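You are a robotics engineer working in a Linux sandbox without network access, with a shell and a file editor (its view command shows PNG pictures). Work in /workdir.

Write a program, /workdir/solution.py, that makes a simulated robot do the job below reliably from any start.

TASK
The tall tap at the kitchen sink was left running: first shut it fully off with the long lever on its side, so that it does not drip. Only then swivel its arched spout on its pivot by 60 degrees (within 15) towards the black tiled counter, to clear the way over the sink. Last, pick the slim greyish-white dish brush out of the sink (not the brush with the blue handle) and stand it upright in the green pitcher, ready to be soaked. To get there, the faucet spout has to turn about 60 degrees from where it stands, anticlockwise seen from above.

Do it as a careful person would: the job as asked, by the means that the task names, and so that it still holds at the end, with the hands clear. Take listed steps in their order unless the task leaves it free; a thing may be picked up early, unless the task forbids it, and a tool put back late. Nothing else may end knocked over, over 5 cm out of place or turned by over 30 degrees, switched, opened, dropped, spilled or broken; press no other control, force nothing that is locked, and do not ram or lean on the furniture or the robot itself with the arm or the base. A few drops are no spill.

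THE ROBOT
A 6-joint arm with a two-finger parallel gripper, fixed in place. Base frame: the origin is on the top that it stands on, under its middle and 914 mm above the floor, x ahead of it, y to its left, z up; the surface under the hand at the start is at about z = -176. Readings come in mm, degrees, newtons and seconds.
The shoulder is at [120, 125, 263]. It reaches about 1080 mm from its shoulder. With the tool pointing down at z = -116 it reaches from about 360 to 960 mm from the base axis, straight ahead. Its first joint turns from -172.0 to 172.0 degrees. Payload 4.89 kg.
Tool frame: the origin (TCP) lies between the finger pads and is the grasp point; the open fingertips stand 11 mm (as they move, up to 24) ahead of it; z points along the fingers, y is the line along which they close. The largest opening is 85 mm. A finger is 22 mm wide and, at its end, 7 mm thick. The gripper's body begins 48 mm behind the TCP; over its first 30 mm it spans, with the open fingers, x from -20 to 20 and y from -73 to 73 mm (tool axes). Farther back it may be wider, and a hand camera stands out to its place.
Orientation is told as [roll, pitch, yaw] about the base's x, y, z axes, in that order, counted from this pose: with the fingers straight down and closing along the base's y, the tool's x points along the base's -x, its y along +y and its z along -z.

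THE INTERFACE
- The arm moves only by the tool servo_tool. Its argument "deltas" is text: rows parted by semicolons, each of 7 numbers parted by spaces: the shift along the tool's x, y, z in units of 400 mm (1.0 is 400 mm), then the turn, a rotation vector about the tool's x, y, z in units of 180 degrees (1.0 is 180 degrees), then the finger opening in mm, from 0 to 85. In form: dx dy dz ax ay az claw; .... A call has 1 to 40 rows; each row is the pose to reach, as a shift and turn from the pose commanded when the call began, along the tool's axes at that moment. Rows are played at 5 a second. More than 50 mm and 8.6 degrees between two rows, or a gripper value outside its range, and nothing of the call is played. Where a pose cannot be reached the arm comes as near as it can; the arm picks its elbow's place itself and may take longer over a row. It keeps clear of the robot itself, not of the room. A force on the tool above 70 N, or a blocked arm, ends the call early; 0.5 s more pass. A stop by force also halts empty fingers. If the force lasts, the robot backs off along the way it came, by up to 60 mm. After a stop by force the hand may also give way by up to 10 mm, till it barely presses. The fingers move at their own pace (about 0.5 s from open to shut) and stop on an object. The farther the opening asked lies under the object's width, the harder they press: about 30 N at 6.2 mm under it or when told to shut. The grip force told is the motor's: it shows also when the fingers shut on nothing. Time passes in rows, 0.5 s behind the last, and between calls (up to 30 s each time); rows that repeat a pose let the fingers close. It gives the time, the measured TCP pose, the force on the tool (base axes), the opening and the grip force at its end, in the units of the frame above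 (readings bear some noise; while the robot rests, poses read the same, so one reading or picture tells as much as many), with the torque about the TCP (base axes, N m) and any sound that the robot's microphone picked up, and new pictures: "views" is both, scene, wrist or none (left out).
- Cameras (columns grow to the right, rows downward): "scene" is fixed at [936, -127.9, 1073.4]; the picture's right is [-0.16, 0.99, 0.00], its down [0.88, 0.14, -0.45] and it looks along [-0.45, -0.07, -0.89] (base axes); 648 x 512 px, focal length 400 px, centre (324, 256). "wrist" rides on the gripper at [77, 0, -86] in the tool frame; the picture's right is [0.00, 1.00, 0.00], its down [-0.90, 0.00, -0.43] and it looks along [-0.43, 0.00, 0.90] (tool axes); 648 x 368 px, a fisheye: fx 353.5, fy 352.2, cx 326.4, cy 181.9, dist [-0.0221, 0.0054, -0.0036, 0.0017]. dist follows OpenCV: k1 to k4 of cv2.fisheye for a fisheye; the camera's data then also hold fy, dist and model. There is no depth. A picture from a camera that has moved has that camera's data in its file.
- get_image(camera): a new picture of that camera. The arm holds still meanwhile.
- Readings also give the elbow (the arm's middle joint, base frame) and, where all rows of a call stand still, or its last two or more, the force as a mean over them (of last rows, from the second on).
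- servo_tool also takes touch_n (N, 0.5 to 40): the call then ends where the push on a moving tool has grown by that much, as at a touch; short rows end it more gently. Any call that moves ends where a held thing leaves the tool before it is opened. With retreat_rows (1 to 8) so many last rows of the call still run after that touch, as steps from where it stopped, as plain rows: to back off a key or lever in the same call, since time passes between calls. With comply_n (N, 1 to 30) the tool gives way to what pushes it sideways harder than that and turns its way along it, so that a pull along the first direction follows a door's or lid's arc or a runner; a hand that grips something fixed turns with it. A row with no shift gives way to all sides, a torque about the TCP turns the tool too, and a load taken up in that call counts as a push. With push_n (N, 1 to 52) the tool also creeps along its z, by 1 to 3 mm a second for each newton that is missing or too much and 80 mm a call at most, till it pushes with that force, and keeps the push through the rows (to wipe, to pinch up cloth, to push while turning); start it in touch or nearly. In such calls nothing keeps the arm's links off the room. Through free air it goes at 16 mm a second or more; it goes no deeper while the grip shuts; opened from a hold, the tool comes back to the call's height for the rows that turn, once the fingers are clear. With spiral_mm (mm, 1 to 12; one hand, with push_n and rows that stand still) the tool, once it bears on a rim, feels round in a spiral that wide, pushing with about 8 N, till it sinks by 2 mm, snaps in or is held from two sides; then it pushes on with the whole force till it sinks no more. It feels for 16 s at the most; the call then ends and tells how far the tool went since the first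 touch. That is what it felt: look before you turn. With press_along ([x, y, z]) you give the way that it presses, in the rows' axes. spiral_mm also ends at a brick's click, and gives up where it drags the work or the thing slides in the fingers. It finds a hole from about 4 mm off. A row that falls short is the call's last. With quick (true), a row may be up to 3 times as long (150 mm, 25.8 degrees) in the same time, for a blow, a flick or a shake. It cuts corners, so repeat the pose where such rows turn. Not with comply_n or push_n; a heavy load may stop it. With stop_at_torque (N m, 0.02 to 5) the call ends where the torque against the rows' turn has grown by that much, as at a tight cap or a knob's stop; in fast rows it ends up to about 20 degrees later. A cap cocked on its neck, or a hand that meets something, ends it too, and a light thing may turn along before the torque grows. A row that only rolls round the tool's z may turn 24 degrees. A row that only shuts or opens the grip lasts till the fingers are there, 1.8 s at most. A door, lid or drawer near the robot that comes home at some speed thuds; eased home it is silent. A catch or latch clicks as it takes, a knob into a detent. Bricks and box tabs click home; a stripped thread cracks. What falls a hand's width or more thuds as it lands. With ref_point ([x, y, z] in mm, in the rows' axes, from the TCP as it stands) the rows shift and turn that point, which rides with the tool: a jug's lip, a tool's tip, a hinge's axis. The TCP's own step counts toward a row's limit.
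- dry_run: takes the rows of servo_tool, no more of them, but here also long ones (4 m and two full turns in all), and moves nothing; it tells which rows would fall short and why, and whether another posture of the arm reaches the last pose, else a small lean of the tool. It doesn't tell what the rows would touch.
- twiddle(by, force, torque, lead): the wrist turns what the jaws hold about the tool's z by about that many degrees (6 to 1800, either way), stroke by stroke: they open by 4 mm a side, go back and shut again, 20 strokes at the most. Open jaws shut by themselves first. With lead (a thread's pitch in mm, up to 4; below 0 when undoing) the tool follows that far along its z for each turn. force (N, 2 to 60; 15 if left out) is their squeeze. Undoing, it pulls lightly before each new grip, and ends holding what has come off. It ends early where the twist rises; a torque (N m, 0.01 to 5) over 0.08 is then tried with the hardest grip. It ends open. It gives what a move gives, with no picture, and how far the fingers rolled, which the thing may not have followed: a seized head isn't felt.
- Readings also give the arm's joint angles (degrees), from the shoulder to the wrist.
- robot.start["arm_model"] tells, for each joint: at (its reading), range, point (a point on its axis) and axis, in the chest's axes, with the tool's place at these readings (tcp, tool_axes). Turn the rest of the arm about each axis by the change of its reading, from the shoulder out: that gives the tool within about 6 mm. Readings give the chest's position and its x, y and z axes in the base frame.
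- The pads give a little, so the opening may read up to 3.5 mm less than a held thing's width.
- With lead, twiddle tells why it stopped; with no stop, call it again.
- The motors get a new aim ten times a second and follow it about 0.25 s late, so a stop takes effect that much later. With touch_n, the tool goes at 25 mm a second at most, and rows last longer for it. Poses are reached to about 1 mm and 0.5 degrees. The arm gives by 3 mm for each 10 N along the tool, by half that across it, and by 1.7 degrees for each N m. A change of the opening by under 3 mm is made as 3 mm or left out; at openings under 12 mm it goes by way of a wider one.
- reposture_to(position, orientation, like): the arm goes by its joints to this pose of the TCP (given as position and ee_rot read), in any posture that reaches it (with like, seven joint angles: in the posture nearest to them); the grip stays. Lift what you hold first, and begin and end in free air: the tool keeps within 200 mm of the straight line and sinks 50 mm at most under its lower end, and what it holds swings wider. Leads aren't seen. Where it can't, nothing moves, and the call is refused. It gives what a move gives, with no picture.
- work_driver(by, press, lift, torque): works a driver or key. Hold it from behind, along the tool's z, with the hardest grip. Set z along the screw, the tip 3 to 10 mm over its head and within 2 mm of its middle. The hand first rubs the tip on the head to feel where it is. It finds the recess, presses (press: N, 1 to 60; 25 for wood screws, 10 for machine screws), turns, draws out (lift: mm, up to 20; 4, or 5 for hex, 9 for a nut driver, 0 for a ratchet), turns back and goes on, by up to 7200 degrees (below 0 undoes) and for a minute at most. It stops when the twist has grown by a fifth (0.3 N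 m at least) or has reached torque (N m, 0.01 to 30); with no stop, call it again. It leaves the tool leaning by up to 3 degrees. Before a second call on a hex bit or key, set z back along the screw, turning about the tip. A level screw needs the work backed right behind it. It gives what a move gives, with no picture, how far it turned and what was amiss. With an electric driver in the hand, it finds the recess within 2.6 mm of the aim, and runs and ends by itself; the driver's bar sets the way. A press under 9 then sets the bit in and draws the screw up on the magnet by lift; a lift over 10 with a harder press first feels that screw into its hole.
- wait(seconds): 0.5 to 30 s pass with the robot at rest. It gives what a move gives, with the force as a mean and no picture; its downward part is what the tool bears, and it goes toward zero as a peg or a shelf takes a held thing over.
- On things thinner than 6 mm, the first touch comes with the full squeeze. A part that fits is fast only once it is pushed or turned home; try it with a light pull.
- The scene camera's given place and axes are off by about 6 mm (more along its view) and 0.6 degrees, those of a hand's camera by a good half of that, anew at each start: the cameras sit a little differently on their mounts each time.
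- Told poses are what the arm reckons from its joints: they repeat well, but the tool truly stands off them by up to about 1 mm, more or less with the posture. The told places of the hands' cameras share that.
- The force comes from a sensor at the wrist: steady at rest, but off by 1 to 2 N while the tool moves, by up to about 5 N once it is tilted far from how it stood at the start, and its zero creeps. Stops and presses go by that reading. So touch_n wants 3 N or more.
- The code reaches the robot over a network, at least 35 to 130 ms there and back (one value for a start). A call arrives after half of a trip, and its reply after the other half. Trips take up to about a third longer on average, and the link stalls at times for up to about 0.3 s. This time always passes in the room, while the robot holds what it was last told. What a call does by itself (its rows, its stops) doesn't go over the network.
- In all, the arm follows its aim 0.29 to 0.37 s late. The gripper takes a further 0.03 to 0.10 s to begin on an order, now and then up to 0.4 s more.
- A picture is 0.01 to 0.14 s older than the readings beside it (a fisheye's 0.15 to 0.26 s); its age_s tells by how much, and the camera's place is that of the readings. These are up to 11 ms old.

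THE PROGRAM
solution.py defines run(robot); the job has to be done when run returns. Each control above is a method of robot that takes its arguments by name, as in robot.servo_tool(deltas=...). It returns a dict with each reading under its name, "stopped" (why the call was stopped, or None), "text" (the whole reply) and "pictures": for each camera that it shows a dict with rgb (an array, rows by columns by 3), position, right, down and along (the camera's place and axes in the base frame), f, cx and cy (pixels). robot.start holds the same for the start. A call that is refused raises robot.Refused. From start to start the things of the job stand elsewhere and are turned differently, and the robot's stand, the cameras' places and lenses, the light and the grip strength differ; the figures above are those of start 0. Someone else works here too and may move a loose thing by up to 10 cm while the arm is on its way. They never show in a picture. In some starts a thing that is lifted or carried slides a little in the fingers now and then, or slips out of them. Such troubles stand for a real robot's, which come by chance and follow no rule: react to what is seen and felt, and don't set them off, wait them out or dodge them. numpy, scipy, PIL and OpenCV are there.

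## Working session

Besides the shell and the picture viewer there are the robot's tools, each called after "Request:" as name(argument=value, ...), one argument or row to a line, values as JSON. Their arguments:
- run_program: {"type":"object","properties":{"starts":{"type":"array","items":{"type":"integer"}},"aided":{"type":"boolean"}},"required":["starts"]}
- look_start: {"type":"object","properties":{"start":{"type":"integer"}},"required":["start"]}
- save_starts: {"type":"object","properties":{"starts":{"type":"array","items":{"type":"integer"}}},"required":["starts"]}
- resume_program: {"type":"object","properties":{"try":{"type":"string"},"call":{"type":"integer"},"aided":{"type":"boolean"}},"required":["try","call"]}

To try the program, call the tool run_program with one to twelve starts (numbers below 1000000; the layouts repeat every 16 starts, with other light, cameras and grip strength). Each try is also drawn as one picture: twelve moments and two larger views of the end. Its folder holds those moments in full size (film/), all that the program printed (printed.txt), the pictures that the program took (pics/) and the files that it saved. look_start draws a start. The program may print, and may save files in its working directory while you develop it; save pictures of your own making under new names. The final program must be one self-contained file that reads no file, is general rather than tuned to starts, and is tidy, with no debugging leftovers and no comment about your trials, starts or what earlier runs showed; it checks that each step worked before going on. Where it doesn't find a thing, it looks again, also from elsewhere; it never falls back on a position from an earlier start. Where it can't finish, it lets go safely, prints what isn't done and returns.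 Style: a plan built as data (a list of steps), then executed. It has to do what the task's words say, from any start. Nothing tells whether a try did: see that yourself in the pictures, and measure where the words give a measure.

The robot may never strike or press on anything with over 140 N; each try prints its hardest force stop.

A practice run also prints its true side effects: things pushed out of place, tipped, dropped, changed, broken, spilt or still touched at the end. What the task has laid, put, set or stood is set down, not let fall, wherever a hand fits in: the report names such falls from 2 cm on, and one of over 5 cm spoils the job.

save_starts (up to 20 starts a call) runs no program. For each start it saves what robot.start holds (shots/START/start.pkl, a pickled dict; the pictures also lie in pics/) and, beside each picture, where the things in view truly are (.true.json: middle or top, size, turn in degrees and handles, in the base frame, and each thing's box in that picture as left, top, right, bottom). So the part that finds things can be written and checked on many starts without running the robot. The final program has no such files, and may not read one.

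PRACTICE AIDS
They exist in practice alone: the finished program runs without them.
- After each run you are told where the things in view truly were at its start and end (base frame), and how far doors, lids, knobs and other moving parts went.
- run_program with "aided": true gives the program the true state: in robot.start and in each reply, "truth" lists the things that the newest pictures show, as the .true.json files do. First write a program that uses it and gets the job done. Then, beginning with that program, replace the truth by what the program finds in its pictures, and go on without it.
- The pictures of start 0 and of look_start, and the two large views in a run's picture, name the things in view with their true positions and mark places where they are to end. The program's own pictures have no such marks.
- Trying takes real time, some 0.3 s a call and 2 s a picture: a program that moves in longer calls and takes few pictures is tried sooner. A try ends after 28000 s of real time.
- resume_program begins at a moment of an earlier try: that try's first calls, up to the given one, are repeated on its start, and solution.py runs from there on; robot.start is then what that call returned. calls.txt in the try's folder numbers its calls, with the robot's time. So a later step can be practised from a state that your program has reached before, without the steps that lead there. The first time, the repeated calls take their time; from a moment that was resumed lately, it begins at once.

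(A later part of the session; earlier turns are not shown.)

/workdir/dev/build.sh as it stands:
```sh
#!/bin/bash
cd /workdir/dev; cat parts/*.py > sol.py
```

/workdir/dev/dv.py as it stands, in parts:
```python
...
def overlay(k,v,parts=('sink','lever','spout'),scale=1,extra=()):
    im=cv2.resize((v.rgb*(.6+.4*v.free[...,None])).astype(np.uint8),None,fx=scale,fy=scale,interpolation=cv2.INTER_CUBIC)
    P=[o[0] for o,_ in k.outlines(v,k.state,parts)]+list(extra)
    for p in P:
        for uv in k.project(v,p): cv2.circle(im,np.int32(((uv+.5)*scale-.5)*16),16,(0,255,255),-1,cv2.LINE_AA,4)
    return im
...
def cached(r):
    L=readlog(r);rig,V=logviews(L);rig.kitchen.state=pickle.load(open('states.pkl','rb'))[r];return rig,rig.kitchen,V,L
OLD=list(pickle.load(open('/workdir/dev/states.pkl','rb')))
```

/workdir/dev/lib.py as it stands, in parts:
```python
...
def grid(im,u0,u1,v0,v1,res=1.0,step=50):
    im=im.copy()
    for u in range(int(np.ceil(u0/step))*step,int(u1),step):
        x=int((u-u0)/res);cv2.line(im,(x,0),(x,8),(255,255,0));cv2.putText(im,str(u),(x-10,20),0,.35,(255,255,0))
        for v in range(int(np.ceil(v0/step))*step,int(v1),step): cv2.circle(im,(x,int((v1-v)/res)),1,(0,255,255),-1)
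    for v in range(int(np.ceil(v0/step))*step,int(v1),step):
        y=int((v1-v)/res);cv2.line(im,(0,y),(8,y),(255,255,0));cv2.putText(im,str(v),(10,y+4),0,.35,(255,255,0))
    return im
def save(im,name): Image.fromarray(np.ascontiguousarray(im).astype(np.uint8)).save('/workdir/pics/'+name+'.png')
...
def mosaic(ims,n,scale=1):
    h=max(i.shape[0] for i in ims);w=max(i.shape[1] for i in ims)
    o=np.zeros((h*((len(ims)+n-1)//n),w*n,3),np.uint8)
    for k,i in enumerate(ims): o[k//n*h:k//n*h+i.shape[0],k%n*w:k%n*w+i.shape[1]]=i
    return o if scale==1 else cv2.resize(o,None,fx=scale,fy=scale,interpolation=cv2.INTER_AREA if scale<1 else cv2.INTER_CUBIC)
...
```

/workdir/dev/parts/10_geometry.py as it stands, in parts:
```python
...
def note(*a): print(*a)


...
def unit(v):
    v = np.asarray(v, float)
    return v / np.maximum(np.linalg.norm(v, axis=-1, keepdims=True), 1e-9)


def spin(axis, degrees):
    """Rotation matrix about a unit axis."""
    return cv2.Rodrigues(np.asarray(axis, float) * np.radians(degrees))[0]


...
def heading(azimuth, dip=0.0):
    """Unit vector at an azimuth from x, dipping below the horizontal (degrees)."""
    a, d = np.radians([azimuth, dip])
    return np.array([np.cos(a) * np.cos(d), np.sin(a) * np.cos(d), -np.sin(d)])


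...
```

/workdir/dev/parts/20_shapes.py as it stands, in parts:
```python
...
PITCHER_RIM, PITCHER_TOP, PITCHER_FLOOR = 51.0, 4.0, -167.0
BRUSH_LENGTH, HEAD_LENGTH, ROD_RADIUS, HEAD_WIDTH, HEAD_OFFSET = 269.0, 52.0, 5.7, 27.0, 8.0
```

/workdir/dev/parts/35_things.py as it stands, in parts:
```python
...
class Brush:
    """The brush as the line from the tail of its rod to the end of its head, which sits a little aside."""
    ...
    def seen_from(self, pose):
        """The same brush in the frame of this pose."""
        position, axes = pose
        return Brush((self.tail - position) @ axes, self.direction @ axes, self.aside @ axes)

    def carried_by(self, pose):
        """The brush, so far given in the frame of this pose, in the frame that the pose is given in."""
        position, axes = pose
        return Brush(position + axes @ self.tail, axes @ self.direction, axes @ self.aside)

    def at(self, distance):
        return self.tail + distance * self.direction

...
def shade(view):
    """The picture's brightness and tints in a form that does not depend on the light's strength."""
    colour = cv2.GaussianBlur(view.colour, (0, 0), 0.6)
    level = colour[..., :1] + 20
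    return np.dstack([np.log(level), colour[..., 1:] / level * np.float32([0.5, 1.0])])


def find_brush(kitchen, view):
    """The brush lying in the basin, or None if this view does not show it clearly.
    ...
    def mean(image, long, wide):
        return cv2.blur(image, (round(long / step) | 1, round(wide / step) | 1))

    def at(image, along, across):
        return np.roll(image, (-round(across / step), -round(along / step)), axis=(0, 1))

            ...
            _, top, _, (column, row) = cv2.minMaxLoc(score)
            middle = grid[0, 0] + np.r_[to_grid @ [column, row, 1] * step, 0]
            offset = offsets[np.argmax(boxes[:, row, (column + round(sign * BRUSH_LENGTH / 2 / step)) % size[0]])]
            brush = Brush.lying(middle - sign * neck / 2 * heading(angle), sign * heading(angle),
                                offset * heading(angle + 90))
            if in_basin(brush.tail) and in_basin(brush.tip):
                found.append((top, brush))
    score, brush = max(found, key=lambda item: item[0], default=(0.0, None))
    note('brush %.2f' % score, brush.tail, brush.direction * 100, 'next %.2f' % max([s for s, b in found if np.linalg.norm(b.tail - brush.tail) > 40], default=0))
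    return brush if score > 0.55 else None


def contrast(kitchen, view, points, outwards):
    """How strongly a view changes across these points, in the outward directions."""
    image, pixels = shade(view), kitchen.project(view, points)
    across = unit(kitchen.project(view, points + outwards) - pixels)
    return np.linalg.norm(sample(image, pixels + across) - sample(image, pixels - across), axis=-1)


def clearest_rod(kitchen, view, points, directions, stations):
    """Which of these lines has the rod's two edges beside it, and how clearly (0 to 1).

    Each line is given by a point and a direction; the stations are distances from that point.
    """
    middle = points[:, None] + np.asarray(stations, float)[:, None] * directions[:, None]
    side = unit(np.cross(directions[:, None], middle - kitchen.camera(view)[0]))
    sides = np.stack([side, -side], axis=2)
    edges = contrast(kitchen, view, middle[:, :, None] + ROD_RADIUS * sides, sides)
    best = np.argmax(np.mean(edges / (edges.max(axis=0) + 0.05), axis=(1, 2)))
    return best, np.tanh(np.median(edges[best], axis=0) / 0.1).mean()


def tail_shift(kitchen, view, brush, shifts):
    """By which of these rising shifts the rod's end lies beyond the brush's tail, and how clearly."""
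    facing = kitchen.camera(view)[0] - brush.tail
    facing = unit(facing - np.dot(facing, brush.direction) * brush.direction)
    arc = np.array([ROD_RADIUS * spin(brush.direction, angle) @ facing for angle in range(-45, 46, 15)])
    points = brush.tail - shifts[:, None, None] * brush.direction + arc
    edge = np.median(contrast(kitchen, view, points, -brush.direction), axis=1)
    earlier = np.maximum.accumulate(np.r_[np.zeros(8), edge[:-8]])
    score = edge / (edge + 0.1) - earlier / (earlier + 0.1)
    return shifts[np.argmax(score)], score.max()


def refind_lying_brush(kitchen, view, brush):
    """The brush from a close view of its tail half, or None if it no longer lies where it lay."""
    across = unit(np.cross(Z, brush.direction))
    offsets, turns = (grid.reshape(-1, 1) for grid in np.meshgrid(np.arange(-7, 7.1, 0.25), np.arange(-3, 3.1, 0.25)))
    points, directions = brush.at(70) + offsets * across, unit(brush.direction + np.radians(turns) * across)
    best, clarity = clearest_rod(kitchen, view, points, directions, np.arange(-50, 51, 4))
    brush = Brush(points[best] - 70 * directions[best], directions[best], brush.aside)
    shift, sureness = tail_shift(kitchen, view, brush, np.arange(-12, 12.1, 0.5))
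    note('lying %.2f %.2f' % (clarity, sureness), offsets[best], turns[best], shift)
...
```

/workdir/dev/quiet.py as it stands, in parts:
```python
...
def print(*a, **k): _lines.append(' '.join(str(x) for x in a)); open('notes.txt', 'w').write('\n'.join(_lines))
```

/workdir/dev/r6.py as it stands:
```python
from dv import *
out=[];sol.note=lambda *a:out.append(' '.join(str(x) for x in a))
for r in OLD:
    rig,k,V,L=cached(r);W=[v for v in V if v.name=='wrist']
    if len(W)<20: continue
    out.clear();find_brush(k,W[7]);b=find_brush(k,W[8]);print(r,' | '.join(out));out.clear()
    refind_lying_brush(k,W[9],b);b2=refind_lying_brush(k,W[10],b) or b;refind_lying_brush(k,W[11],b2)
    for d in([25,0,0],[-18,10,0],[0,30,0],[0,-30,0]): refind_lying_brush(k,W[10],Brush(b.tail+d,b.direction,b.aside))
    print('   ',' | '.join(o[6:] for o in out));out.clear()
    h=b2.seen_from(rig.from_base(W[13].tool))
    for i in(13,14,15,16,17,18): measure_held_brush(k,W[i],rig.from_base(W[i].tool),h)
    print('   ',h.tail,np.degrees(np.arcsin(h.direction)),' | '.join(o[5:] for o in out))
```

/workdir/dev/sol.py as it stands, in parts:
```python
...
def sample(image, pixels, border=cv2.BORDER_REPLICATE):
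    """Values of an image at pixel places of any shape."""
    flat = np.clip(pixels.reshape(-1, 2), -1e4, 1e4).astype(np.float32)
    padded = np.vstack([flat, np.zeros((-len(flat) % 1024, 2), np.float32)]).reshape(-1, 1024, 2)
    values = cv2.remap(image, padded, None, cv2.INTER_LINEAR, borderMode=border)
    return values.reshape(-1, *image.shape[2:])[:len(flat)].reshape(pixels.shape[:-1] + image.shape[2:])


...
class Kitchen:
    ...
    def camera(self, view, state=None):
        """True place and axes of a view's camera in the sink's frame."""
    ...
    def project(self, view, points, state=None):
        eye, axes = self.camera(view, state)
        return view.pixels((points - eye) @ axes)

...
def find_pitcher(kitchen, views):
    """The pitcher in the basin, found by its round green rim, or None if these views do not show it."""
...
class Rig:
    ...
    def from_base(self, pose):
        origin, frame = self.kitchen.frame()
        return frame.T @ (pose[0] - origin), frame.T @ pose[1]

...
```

```bash
cd /workdir/dev; sed -i "s/^    note('brush %.2f' % score, brush.tail/    if brush: note('brush %.2f' % score, brush.tail/" parts/35_things.py; sh build.sh; sed -i 's/W\[11\],b2/W[12],b2/; s/k,W\[10\]/k,W[11]/g; s/refind_lying_brush(k,W\[9\]/refind_lying_brush(k,W[10]/; s/find_brush(k,W\[7\]);b=find_brush(k,W\[8\])/find_brush(k,W[8]);b=find_brush(k,W[9])/' r6.py; python r6.py
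```

```text
008_start0 brush 1.00 [  89.   335.5 -173.9] [ -0.  -99.9   3.3] next 0.56 | brush 0.98 [  92.5  334.6 -174. ] [ -2.6 -99.9   3.3] next 0.46
    0.99 0.63 [-1.2] [1.2] -0.5 | 0.98 0.37 [-1.5] [1.8] 1.5 | 0.97 0.46 [0.] [0.] 2.0 | 0.19 0.24 [2.] [0.8] 3.5 | 0.54 0.19 [5.] [1.8] -12.0 | 0.96 0.14 [-1.8] [1.8] -12.0 | 0.93 0.29 [-1.5] [1.8] -10.0
    [-45.9   0.3  12.1] [75.  -0.4 15. ] 0.96 0.41 [6.] [0.] [-1.] 22.5 | 0.76 0.31 [10.] [0.] [-0.5] 23.5 | 1.00 0.39 [10.] [0.2] [-1.] 22.5 | 0.99 0.32 [17.] [0.] [-0.5] 22.5 | 0.98 0.19 [15.] [0.] [0.] 24.0 | 0.98 0.58 [12.] [0.] [0.] 52.5
009_start1 brush 1.16 [  90.5  335.5 -173.9] [ -0.  -99.9   3.3] next 0.38 | brush 0.74 [  87.5  335.5 -173.9] [ -0.  -99.9   3.3] next 0.43
    0.99 0.56 [1.8] [0.5] -0.5 | 0.96 0.22 [1.8] [0.2] 0.5 | 0.99 0.47 [-0.2] [-0.2] 0.5 | 0.25 0.32 [-7.] [-1.8] -8.5 | 0.52 0.47 [6.5] [3.] -12.0 | 0.97 0.15 [1.5] [0.2] -12.0 | 0.97 0.19 [1.8] [0.] -9.5
    [-45.8  -0.1  12.2] [74.8 -0.2 15.2] 0.72 0.40 [9.] [-0.5] [0.] 52.5 | 0.80 0.26 [10.] [-0.5] [0.5] 23.5 | 1.00 0.57 [5.] [0.] [0.] 55.0 | 1.00 0.47 [8.] [-0.2] [0.] 53.0 | 1.00 0.63 [8.] [-0.5] [0.5] 53.0 | 0.99 0.19 [3.] [-0.2] [0.] 22.0
009_start2 brush 0.96 [  92.  334. -174.] [ -0.  -99.9   3.4] next 0.41 | brush 0.79 [  94.   333.1 -174.1] [ -2.6 -99.9   3.4] next 0.38
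    0.98 0.62 [-2.] [1.5] 0.5 | 0.99 0.46 [-2.] [2.] 2.5 | 0.96 0.48 [0.2] [-0.2] 1.0 | 0.20 0.18 [4.2] [1.8] -9.5 | 0.54 0.24 [4.5] [2.] -10.0 | 1.00 0.24 [-2.] [1.5] -8.5 | 0.93 0.40 [-2.] [1.2] -8.5
    [-45.5   0.6  12.8] [74.9 -0.6 15.1] 0.64 0.51 [6.] [0.] [-0.5] 25.0 | 0.92 0.35 [8.] [-0.2] [0.] 22.0 | 1.00 0.28 [5.] [-0.2] [0.] 55.0 | 1.00 0.50 [6.] [0.2] [-0.5] 55.0 | 1.00 0.63 [7.] [-0.2] [0.] 54.5 | 0.98 0.36 [5.] [-0.2] [0.] 55.0
009_start3 brush 0.98 [  90.5  335.5 -173.9] [ -0.  -99.9   3.3] next 0.45 | brush 0.77 [  89.  334. -174.] [ -0.  -99.9   3.4] next 0.44
    0.98 0.60 [1.2] [0.] 0.5 | 0.93 0.42 [1.5] [0.] 2.5 | 0.94 0.48 [0.] [0.] 1.0 | 0.19 0.24 [-6.] [-3.] -3.5 | 0.47 0.35 [6.5] [-2.5] -9.5 | 0.97 0.12 [1.5] [0.] -11.0 | 0.82 0.33 [1.5] [-0.2] -10.0
    [-44.9  -1.   14.6] [75.  -0.1 15. ] 0.67 0.30 [7.] [-0.5] [-0.5] 52.5 | 0.78 0.25 [6.] [-0.2] [-0.5] 23.0 | 1.00 0.30 [1.] [-0.2] [0.5] 24.0 | 1.00 0.57 [7.] [-0.2] [0.] 52.5 | 0.99 0.60 [6.] [-0.8] [1.] 53.5 | 0.98 0.40 [4.] [-0.2] [1.] 54.0
009_start4 brush 0.96 [  90.5  337.  -173.9] [ -0.  -99.9   3.2] next 0.48 | brush 0.81 [  92.6  336.1 -173.9] [ -2.6 -99.9   3.3] next 0.53
    0.97 0.67 [-1.] [1.5] -0.5 | 0.87 0.43 [-1.2] [1.8] 0.5 | 0.88 0.58 [0.2] [0.] 1.5 | 0.19 0.19 [2.8] [2.5] -9.5 | 0.52 0.34 [5.5] [1.8] -12.0 | 0.96 0.11 [-1.2] [1.2] -2.0 | 0.80 0.28 [-1.] [1.5] -5.5
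    [-46.5   0.   11.8] [74.9 -0.1 15.1] 0.87 0.52 [9.] [0.2] [0.] 25.0 | 0.78 0.33 [10.] [0.5] [-0.5] 52.5 | 1.00 0.54 [10.] [0.8] [-0.5] 54.5 | 1.00 0.56 [12.] [0.8] [-0.5] 53.0 | 0.99 0.58 [11.] [0.2] [0.] 53.5 | 0.98 0.53 [11.] [0.2] [0.] 53.5
009_start6 brush 0.95 [  90.5  335.5 -173.9] [ -0.  -99.9   3.3] next 0.43 | brush 0.74 [  92.5  334.6 -174. ] [ -2.6 -99.9   3.3] next 0.43
    0.99 0.55 [-0.2] [1.2] -0.5 | 0.97 0.42 [-0.5] [1.2] 1.0 | 0.96 0.48 [0.2] [0.2] 1.0 | 0.21 0.26 [-6.] [1.] -8.5 | 0.60 0.27 [6.] [1.2] -12.0 | 0.96 0.33 [-0.2] [1.5] -12.0 | 0.96 0.23 [-0.5] [1.5] -8.5
    [-46.2  -1.7  12.5] [75.   0.4 15. ] 0.93 0.41 [9.] [-0.2] [0.] 53.5 | 0.96 0.25 [8.] [0.2] [0.] 54.5 | 1.00 0.42 [6.] [-0.2] [0.5] 55.5 | 1.00 0.37 [9.] [0.2] [0.] 53.5 | 0.99 0.67 [8.] [0.] [0.5] 55.0 | 0.96 0.21 [4.] [0.2] [0.] 23.5
009_start7 brush 0.73 [  89.   337.  -173.9] [ -0.  -99.9   3.2] next 0.38 | brush 0.67 [  92.6  336.1 -173.9] [ -2.6 -99.9   3.3] next 0.36
    1.00 0.53 [-1.2] [1.8] 0.0 | 0.98 0.29 [-1.5] [1.5] 1.5 | 0.81 0.31 [0.2] [0.2] 1.0 | 0.25 0.29 [-6.8] [-3.] -11.0 | 0.63 0.42 [4.5] [1.8] -10.0 | 0.97 0.17 [-1.5] [1.5] -9.5 | 0.97 0.23 [-1.2] [1.5] -8.5
    [-62.   -0.2  20.1] [85.1  0.   4.9] 0.75 0.55 [-5.] [-0.5] [1.] 24.5 | 0.90 0.61 [-3.] [0.2] [0.] 24.5 | 1.00 0.35 [-6.] [0.] [0.5] 22.5 | 0.99 0.23 [-4.] [-0.2] [0.5] 25.5 | 0.94 0.22 [-1.] [-0.5] [0.5] 23.0 | 0.37 0.30 [-12.] [1.5] [1.] 22.0
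009_start8 brush 1.01 [  89.  334. -174.] [ -0.  -99.9   3.4] next 0.39 | brush 0.83 [  89.  334. -174.] [ -0.  -99.9   3.4] next 0.34
    0.99 0.61 [0.8] [0.] -1.0 | 0.91 0.20 [1.] [0.] 0.0 | 0.91 0.52 [0.5] [0.2] 1.5 | 0.28 0.30 [-7.] [0.5] -9.0 | 0.52 0.27 [7.] [0.5] -12.0 | 0.95 0.13 [0.8] [0.] -11.5 | 0.85 0.25 [1.] [0.] -9.5
    [-44.5  -0.4  13. ] [75.1 -0.1 14.9] 0.87 0.66 [8.] [0.] [-1.] 25.5 | 0.81 0.39 [7.] [-0.2] [-0.5] 22.5 | 1.00 0.35 [4.] [0.2] [-0.5] 54.0 | 1.00 0.57 [7.] [0.] [-0.5] 52.5 | 1.00 0.57 [9.] [-0.2] [0.] 51.0 | 0.99 0.45 [6.] [-0.5] [0.5] 53.5
009_start9 brush 0.88 [  90.5  332.5 -174.1] [ -0.  -99.9   3.4] next 0.41 | brush 0.71 [  87.5  334.  -174. ] [ -0.  -99.9   3.4] next 0.43
    0.96 0.56 [0.8] [0.2] 0.5 | 0.93 0.35 [1.8] [0.5] 2.5 | 0.96 0.41 [-0.2] [0.] 1.0 | 0.26 0.25 [-4.] [2.2] -10.5 | 0.49 0.34 [7.] [2.8] -10.0 | 0.96 0.16 [1.5] [0.2] -11.5 | 0.78 0.26 [1.8] [0.2] -7.0
    [-46.6  -0.1  13.6] [75.1 -0.6 14.9] 0.87 0.32 [7.] [-0.2] [-0.5] 22.0 | 0.73 0.27 [8.] [-0.2] [-0.5] 22.5 | 1.00 0.47 [5.] [0.2] [-1.] 56.0 | 1.00 0.55 [6.] [0.2] [-1.] 55.5 | 1.00 0.60 [6.] [0.] [-0.5] 56.0 | 0.97 0.31 [4.] [0.2] [-1.] 56.0
010_start10 brush 0.92 [  92.  334. -174.] [ -0.  -99.9   3.4] next 0.49 | brush 0.77 [  94.   333.1 -174.1] [ -2.6 -99.9   3.4] next 0.48
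    0.99 0.63 [-2.2] [1.8] 1.5 | 0.97 0.40 [-2.2] [1.8] 3.0 | 0.96 0.50 [-0.2] [-0.2] 1.5 | 0.22 0.42 [-0.8] [-3.] 2.0 | 0.57 0.34 [4.] [1.2] -9.5 | 0.97 0.12 [-2.5] [1.5] -12.0 | 0.97 0.14 [-2.5] [1.2] -8.5
    [-45.8   0.4  13.1] [75.2 -0.2 14.8] 0.79 0.37 [7.] [0.] [0.] 54.5 | 0.81 0.24 [5.] [0.] [0.] 23.5 | 1.00 0.16 [4.] [0.2] [0.] 22.0 | 1.00 0.43 [8.] [0.] [0.] 54.0 | 0.97 0.59 [8.] [0.5] [-0.5] 54.5 | 0.99 0.27 [6.] [0.] [0.] 22.0
010_start11 brush 0.90 [  90.5  335.5 -173.9] [ -0.  -99.9   3.3] next 0.47 | brush 0.87 [  89.  334. -174.] [ -0.  -99.9   3.4] next 0.45
    0.98 0.60 [1.5] [0.] -0.5 | 0.97 0.50 [1.] [0.2] 1.0 | 0.94 0.43 [0.] [0.] 1.0 | 0.18 0.16 [-6.] [0.] 0.0 | 0.55 0.29 [7.] [0.] -12.0 | 0.99 0.13 [0.8] [0.] -9.0 | 0.88 0.34 [1.] [0.2] -11.0
    [-46.   -0.5  12.9] [74.9 -0.3 15.1] 0.82 0.37 [10.] [-0.2] [-0.5] 24.5 | 0.72 0.28 [11.] [-0.2] [-0.5] 23.5 | 1.00 0.41 [8.] [-0.2] [0.] 55.5 | 0.99 0.43 [12.] [0.2] [-0.5] 53.5 | 0.95 0.63 [11.] [-0.2] [0.] 54.5 | 0.99 0.60 [13.] [0.] [0.5] 53.0
010_start13 brush 1.00 [  92.   335.5 -173.9] [ -0.  -99.9   3.3] next 0.40 | brush 0.86 [  89.   335.5 -173.9] [ -0.  -99.9   3.3] next 0.43
    0.98 0.51 [0.5] [0.2] 1.0 | 0.94 0.14 [0.2] [0.2] 2.0 | 0.93 0.35 [0.] [0.2] 3.0 | 0.19 0.20 [-4.] [-2.] -9.5 | 0.53 0.35 [6.8] [0.] -10.5 | 0.95 0.16 [0.] [0.] -8.5 | 0.95 0.17 [0.] [0.] -8.5
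    [-45.8   1.7  12.2] [74.7 -0.2 15.3] 0.93 0.39 [6.] [0.] [1.] 25.5 | 0.80 0.29 [22.] [0.2] [1.] 23.5 | 1.00 0.31 [3.] [0.] [0.5] 25.5 | 1.00 0.22 [6.] [0.2] [0.] 23.0 | 0.99 0.26 [7.] [0.2] [0.] 23.0 | 0.74 0.59 [49.] [0.2] [1.5] 43.0
010_start14 brush 0.91 [  92.   335.5 -173.9] [ -0.  -99.9   3.3] next 0.40 | brush 0.67 [  89.  334. -174.] [ -0.  -99.9   3.4] next 0.51
    0.97 0.52 [0.8] [0.] 1.0 | 0.95 0.26 [0.8] [0.2] 2.0 | 0.93 0.49 [-0.5] [-0.2] 1.5 | 0.22 0.24 [-0.8] [0.] -3.0 | 0.54 0.33 [6.] [2.2] -10.5 | 0.95 0.15 [0.8] [0.2] -10.5 | 0.94 0.17 [0.8] [0.2] -9.5
    [-44.7   2.8  13.8] [75.1 -0.2 14.9] 0.94 0.32 [7.] [-0.8] [2.] 53.0 | 0.91 0.25 [7.] [0.] [1.] 23.0 | 1.00 0.27 [4.] [-0.2] [1.] 23.5 | 1.00 0.52 [5.] [-0.5] [1.] 54.0 | 1.00 0.60 [6.] [-0.2] [0.5] 54.0 | 0.97 0.64 [6.] [-0.2] [0.5] 54.0
010_start15 brush 0.78 [  87.5  337.  -173.9] [ -0.  -99.9   3.2] next 0.45 | brush 0.52 [  92.5  333.1 -174.1] [ -2.6 -99.9   3.4] next 0.32Traceback (most recent call last):
  File "/workdir/dev/r6.py", line 7, in <module>
    refind_lying_brush(k,W[10],b);b2=refind_lying_brush(k,W[11],b) or b;refind_lying_brush(k,W[12],b2)
    ~~~~~~~~~~~~~~~~~~^^^^^^^^^^^
  File "/workdir/dev/sol.py", line 575, in refind_lying_brush
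    across = unit(np.cross(Z, brush.direction))
                              ^^^^^^^^^^^^^^^
AttributeError: 'NoneType' object has no attribute 'direction'
```

```bash
cd /workdir/dev; python - <<'E'
p='parts/20_shapes.py';s=open(p).read()
s=s.replace("269.0, 52.0, 5.7, 27.0","269.0, 52.0, 6.0, 27.0");open(p,'w').write(s)
p='parts/35_things.py';s=open(p).read()
a=s.index('def contrast(');
s=s[:a]+'''def contrast(kitchen, view, points, outwards):
    """How strongly a view changes across these points, in the outward directions."""
    image, pixels = shade(view), kitchen.project(view, points)
    across = unit(kitchen.project(view, points + outwards) - pixels)
    return np.linalg.norm(sample(image, pixels + across) - sample(image, pixels - across), axis=-1)


def rod_edges(kitchen, view, middles, directions):
    """The contrast at both edges of a rod that runs through these points."""
    side = unit(np.cross(directions, middles - kitchen.camera(view)[0]))
    sides = np.stack([side, -side], axis=-2)
    return contrast(kitchen, view, middles[..., None, :] + ROD_RADIUS * sides, sides)


def clearest_rod(kitchen, view, points, directions, stations):
    """Which of these lines is the rod's, and how clearly (0 to 1).

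    Each line is given by a point and a direction; the stations are distances from that point.
    """
    edges = rod_edges(kitchen, view, points[:, None] + stations[:, None] * directions[:, None], directions[:, None])
    best = np.argmax(np.mean(edges / (edges.max(axis=0) + 0.05), axis=(1, 2)))
    return best, np.tanh(np.median(edges[best], axis=0) / 0.1).mean()


def end_edge(kitchen, view, brush, distances):
    """From 0 to 1: how much the rod seems to be cut off at these distances from the brush's tail."""
    facing = kitchen.camera(view)[0] - brush.tail
    facing = unit(facing - np.dot(facing, brush.direction) * brush.direction)
    arc = np.array([ROD_RADIUS * spin(brush.direction, angle) @ facing for angle in range(-54, 55, 12)])
    edge = np.percentile(contrast(kitchen, view, brush.at(distances[:, None, None]) + arc, -brush.direction), 30, axis=1)
    return edge / (edge + 0.15)


def refind_lying_brush(kitchen, view, brush):
    """The brush from a close view of its tail half, or None if it no longer lies where it lay."""
    across = unit(np.cross(Z, brush.direction))
    offsets, turns = (grid.reshape(-1, 1) for grid in np.meshgrid(np.arange(-8, 8.1, 0.25), np.arange(-4, 4.1, 0.25)))
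    points, directions = brush.at(70) + offsets * across, unit(brush.direction + np.radians(turns) * across)
    best, clarity = clearest_rod(kitchen, view, points, directions, np.arange(-50, 51, 4))
    brush = Brush(points[best] - 70 * directions[best], directions[best], brush.aside)
    distances = np.arange(-30, 30.1, 0.5)
    sides = np.tanh(rod_edges(kitchen, view, brush.at(distances[:, None]), brush.direction) / 0.1).mean(axis=1)
    begins = np.convolve(sides, np.repeat([1, -1], 30) / 30, "same") * (np.abs(distances) < 15)
    end = np.argmax(begins + end_edge(kitchen, view, brush, distances) * (begins > 0))
    note('lying %.2f %.2f' % (clarity, begins[end]), offsets[best], turns[best], distances[end])
    return Brush(brush.at(distances[end]), brush.direction, brush.aside) if clarity > 0.75 and begins[end] > 0.3 else None


def measure_held_brush(kitchen, view, pose, held):
    """The brush in the tool's frame, after it may have swung or slid between the pads; None if unclear.

    The rod's width in the picture tells how far it has swung away from the hand camera.
    """
    position, axes = pose
    length = -held.tail[0] / held.direction[0]
    offsets, swings, skews = (grid.reshape(-1, 1) for grid in np.meshgrid(
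        np.arange(-1.5, 1.6, 0.25), np.radians(np.arange(-20, 50, 1.0)), np.arange(-0.03, 0.031, 0.005)))
    points, directions = held.at(length) * Z + offsets * Y, unit(np.cos(swings) * X + np.sin(swings) * Z + skews * Y)
    best, clarity = clearest_rod(kitchen, view, position + points @ axes.T, directions @ axes.T, np.arange(24, 86, 3))
    held = Brush(points[best] - length * directions[best], directions[best], held.aside)
    distances = np.arange(length - 12, -8, -0.5)
    edge = end_edge(kitchen, view, held.carried_by(pose), distances)
    first = edge - 0.7 * np.maximum.accumulate(np.r_[np.zeros(8), edge[:-8]])
    slide = distances[np.argmax(first)] if first.max() > 0.4 else 0.0
    note('held %.2f %.2f' % (clarity, first.max()), np.degrees(swings[best]), length - distances[np.argmax(first)])
    return Brush(held.at(slide), held.direction, held.aside) if clarity > 0.6 else None


'''
s=s.replace("score > 0.55 else None","score > 0.62 else None")
open(p,'w').write(s)
E
sh build.sh; cat > r6.py <<'E'
from dv import *
out=[];sol.note=lambda *a:out.append(' '.join(str(x) for x in a).replace('[','').replace(']',''))
for r in OLD:
    rig,k,V,L=cached(r);W=[v for v in V if v.name=='wrist']
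    if len(W)<20: continue
    out.clear();b=find_brush(k,W[8]);print(r,' | '.join(out));out.clear()
    b2=refind_lying_brush(k,W[10],b) or b;refind_lying_brush(k,W[11],b2);refind_lying_brush(k,W[12],b2)
    for d in([25,0,0],[0,30,0],[0,-30,0]): refind_lying_brush(k,W[10],Brush(b.tail+d,b.direction,b.aside))
    print('   ',' | '.join(o[6:] for o in out));out.clear()
    h=b2.seen_from(rig.from_base(W[13].tool));t=h.direction[2]/h.direction[0];l=-h.tail[0]/h.direction[0]
    h.tail[2]+=18+11*t-h.at(l)[2]
    for i in(13,14,15,16,17,18): measure_held_brush(k,W[i],rig.from_base(W[i].tool),h)
    print('   ',round(l,1),round(np.degrees(np.arctan(t))),':',' | '.join(o[5:] for o in out))
E
python r6.py
```

```text
008_start0 brush 1.00   89.   335.5 -173.6  -0.  -99.9   3.2 next 0.56
    0.99 0.74 0.5 0. 1.0 | 0.98 0.60 -0.2 0.2 -1.0 | 0.99 0.60 -0.2 0.2 -1.0 | 0.31 0.02 -7.5 -0.8 -5.0 | 0.98 0.11 0.5 0.2 14.5 | 0.99 0.00 0.5 0. -30.0
    45.8 15 : 0.95 0.31 18. 42.5 | 0.75 0.12 18. 13.5 | 1.00 0.52 18. 13.5 | 0.99 0.56 26. 12.0 | 0.98 0.51 24. 13.0 | 0.99 0.52 24. 12.5
009_start1 brush 1.16   90.5  335.5 -173.6  -0.  -99.9   3.2 next 0.38
    0.98 0.72 -1.5 0.8 0.5 | 0.94 0.74 0.2 -0.5 -1.0 | 0.99 0.46 0. -0.5 -1.0 | 0.30 0.10 -7.8 -0.2 12.0 | 0.94 0.07 -1.8 0.8 14.5 | 0.99 0.00 -1. 0. -30.0
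    46.4 15 : 0.73 0.35 18. 42.5 | 0.82 0.27 19. 14.5 | 1.00 0.51 15. 44.0 | 1.00 0.47 18. 42.5 | 1.00 0.59 17. 43.5 | 0.99 0.34 16. 43.0
009_start2 brush 0.96   92.   334.  -173.7  -0.  -99.9   3.3 next 0.41
    0.98 0.84 -1.5 0. 0.0 | 0.99 0.72 -0.2 0.5 -1.0 | 0.95 0.46 -0.2 0.2 -2.0 | 0.25 0.20 7. -4. -11.0 | 0.99 0.04 -1.8 0.5 14.5 | 0.98 0.01 -1.5 -0.2 -5.5
    45.4 15 : 0.83 0.19 26. 13.5 | 0.87 0.23 17. 13.0 | 1.00 0.45 16. 44.0 | 1.00 0.45 16. 44.0 | 1.00 0.59 17. 43.5 | 0.99 0.52 16. 44.0
009_start3 brush 0.98   90.5  335.5 -173.6  -0.  -99.9   3.2 next 0.45
    0.98 0.68 -0.2 0.5 0.5 | 0.94 0.69 0.2 0. -1.0 | 0.97 0.54 0.2 -0.2 -2.0 | 0.22 0.11 -7.2 -3.5 13.5 | 0.96 0.15 -0.5 0.5 14.5 | 0.99 0.00 0. -0.2 -30.0
    44.9 15 : 0.83 0.27 23. 38.5 | 0.73 0.23 18. 12.0 | 1.00 0.50 13. 42.5 | 1.00 0.45 17. 40.5 | 0.99 0.56 17. 40.5 | 0.99 0.51 18. 40.5
009_start4 brush 0.96   90.5  337.  -173.6   -0.  -100.     3.1 next 0.48
    0.97 0.72 -0.5 0. 1.5 | 0.87 0.64 -0.2 0.2 -1.0 | 0.98 0.47 -0.5 0. -1.5 | 0.22 0.05 -8. -2.5 14.5 | 0.98 0.11 -0.5 0. 14.5 | 0.94 0.01 -0.8 -0.5 -14.5
    46.9 15 : 0.89 0.37 18. 44.0 | 0.75 0.24 18. 44.0 | 1.00 0.45 17. 12.5 | 1.00 0.47 20. 44.5 | 0.99 0.55 19. 45.5 | 0.98 0.44 21. 44.5
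009_start6 brush 0.95   90.5  335.5 -173.6  -0.  -99.9   3.2 next 0.43
    1.00 0.76 -0.2 -0.2 1.0 | 0.98 0.70 0. 0. -1.0 | 0.94 0.56 0.2 0.2 -1.5 | 0.24 0.01 -8. -3.8 -6.0 | 0.99 0.07 0. -0.2 14.5 | 1.00 0.00 -0.2 -0.2 -30.0
    46.6 15 : 0.94 0.56 17. 12.5 | 0.97 0.43 16. 12.5 | 1.00 0.47 15. 45.5 | 1.00 0.30 17. 13.0 | 0.99 0.62 18. 44.0 | 0.99 0.56 19. 43.5
009_start7 brush 0.73   89.   337.  -173.6   -0.  -100.     3.1 next 0.38
    1.00 0.69 0.2 0.5 1.0 | 0.99 0.47 -0.2 -0.2 -0.5 | 0.79 0.46 0.2 -0.2 -2.0 | 0.34 0.03 -8. -4. -12.5 | 1.00 0.03 0. 0.2 -11.5 | 1.00 0.00 0.5 0. -30.0
    60.5 5 : 0.80 0.34 5. 15.5 | 0.93 0.24 6. 15.0 | 1.00 0.35 6. 53.5 | 1.00 0.17 7. 12.0 | 0.95 0.13 9. 12.5 | 0.36 0.14 45. 12.0
009_start8 brush 1.01   89.   334.  -173.7  -0.  -99.9   3.3 next 0.39
    0.98 0.72 1. -0.2 0.5 | 0.92 0.64 0. 0.5 -0.5 | 0.95 0.43 -0.8 0.5 -1.0 | 0.36 0.42 -8. 4. -2.0 | 0.95 0.03 1. -0.2 -3.5 | 0.99 0.00 0.8 -0.2 -30.0
    45.5 15 : 0.83 0.39 20. 41.0 | 0.88 0.30 19. 14.0 | 1.00 0.38 15. 43.0 | 1.00 0.50 17. 42.5 | 1.00 0.59 17. 42.5 | 0.99 0.41 20. 41.0
009_start9 brush 0.88   90.5  332.5 -173.8  -0.  -99.9   3.3 next 0.41
    0.96 0.72 -2. 0.2 -2.5 | 0.92 0.66 0.8 0.2 -1.0 | 0.99 0.35 0.2 -0.2 -1.5 | 0.37 0.29 -5.2 -4. 14.0 | 0.98 0.30 -2. 0.2 14.5 | 0.97 0.00 -2. 0.2 -30.0
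    46.6 15 : 0.91 0.34 17. 42.5 | 0.73 0.26 15. 14.0 | 1.00 0.45 15. 44.0 | 1.00 0.49 17. 43.0 | 1.00 0.55 17. 43.5 | 0.98 0.55 19. 42.0
010_start10 brush 0.92   92.   334.  -173.7  -0.  -99.9   3.3 next 0.49
    0.98 0.66 -2. 0.2 -0.5 | 0.97 0.68 -0.2 0. -2.0 | 0.97 0.62 -0.5 -0.2 -3.0 | 0.34 0.12 -7.8 1.2 14.5 | 0.93 0.13 -2. 0.5 14.5 | 1.00 0.05 -2. -0.2 -4.0
    45.7 15 : 0.84 0.29 18. 43.0 | 0.82 0.20 15. 12.0 | 1.00 0.46 13. 46.5 | 1.00 0.33 17. 12.5 | 0.97 0.64 17. 44.5 | 0.99 0.54 19. 43.5
010_start11 brush 0.90   90.5  335.5 -173.6  -0.  -99.9   3.2 next 0.47
    0.98 0.85 -0.2 0. 1.0 | 0.97 0.72 -0.2 0.5 0.0 | 0.99 0.58 -0.5 0. -1.0 | 0.24 0.00 -8. -3.5 1.5 | 0.99 0.00 0. -0.2 14.5 | 0.99 0.00 -0.2 0. -30.0
    47.1 15 : 0.79 0.39 17. 43.0 | 0.69 0.21 20. 15.5 | 1.00 0.57 18. 12.0 | 0.98 0.43 23. 12.0 | 0.93 0.54 23. 43.0 | 0.99 0.51 22. 43.5
010_start13 brush 1.00   92.   335.5 -173.6  -0.  -99.9   3.2 next 0.40
    0.97 0.78 -2.8 0.5 -1.5 | 0.93 0.56 0. -0.2 -0.5 | 0.97 0.48 -0.2 -0.2 -4.5 | 0.25 0.04 -8. -2.2 -3.0 | 0.90 0.20 -2.8 0.5 14.5 | 1.00 0.21 -2.5 -0.2 14.5
    48.9 15 : 0.93 0.24 19. 44.5 | 0.76 0.21 28. 13.5 | 1.00 0.43 12. 49.0 | 1.00 0.44 16. 46.5 | 0.99 0.52 16. 46.5 | 0.88 0.48 19. 45.5
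010_start14 brush 0.91   92.   335.5 -173.6  -0.  -99.9   3.2 next 0.40
    0.97 0.73 -2.5 0. 0.5 | 0.93 0.71 0.2 0. -1.0 | 0.94 0.40 0. 0.2 -1.5 | 0.27 0.06 -7.8 -3.8 14.5 | 0.91 0.10 -2.5 0. 14.5 | 1.00 0.00 -2.5 0. -30.0
    45.1 15 : 0.92 0.32 21. 40.5 | 0.94 0.24 20. 14.0 | 1.00 0.47 14. 44.0 | 1.00 0.53 17. 42.0 | 1.00 0.53 17. 42.5 | 0.98 0.55 18. 42.0
010_start15 brush 0.78   87.5  337.  -173.6   -0.  -100.     3.1 next 0.45
    0.99 0.79 2.2 0. 0.5 | 0.99 0.65 -0.8 0.2 -1.0 | 1.00 0.47 -0.8 0. -1.5 | 0.40 0.27 -8. 4. -7.0 | 0.99 0.05 2. 0.8 14.5 | 0.98 0.00 2. -0.2 0.5
    47.5 15 : 0.75 0.28 14. 12.0 | 0.79 0.23 15. 12.0 | 1.00 0.48 14. 13.5 | 0.99 0.33 17. 12.0 | 0.97 0.56 18. 45.0 | 0.99 0.51 19. 44.0
```

```bash
cd /workdir/dev; cat > r7.py <<'E'
from dv import *
sol.note=lambda *a:0
ims=[]
for r in OLD[1:13:2]:
    rig,k,V,L=cached(r);W=[v for v in V if v.name=='wrist'];S=[v for v in V if v.name=='scene']
    if len(W)<20: continue
    p=find_pitcher(k,W[8:10]);ring=p.centre+np.array([47*heading(a) for a in range(0,360,10)])
    a=overlay(k,W[18],(),1,[ring]);c=k.project(S[-2],p.centre).astype(int)
    b=overlay(k,S[-2],(),3,[ring]);b=np.pad(b,((200,200),(200,200),(0,0)))[c[1]*3+16:c[1]*3+384,c[0]*3+16:c[0]*3+384]
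    ims.append(np.hstack([a,b]));print(r,k.camera(W[18])[0]-p.centre)
lib.save(lib.mosaic(ims,2,.75),'m')
E
python r7.py
```

```text
009_start1 [-109.4   51.    20.9]
009_start3 [-112.5   23.5   26.2]
009_start6 [-59.   93.8  25.8]
009_start8 [-112.4   52.1   24.4]
010_start10 [-70.6  96.   27.8]
```

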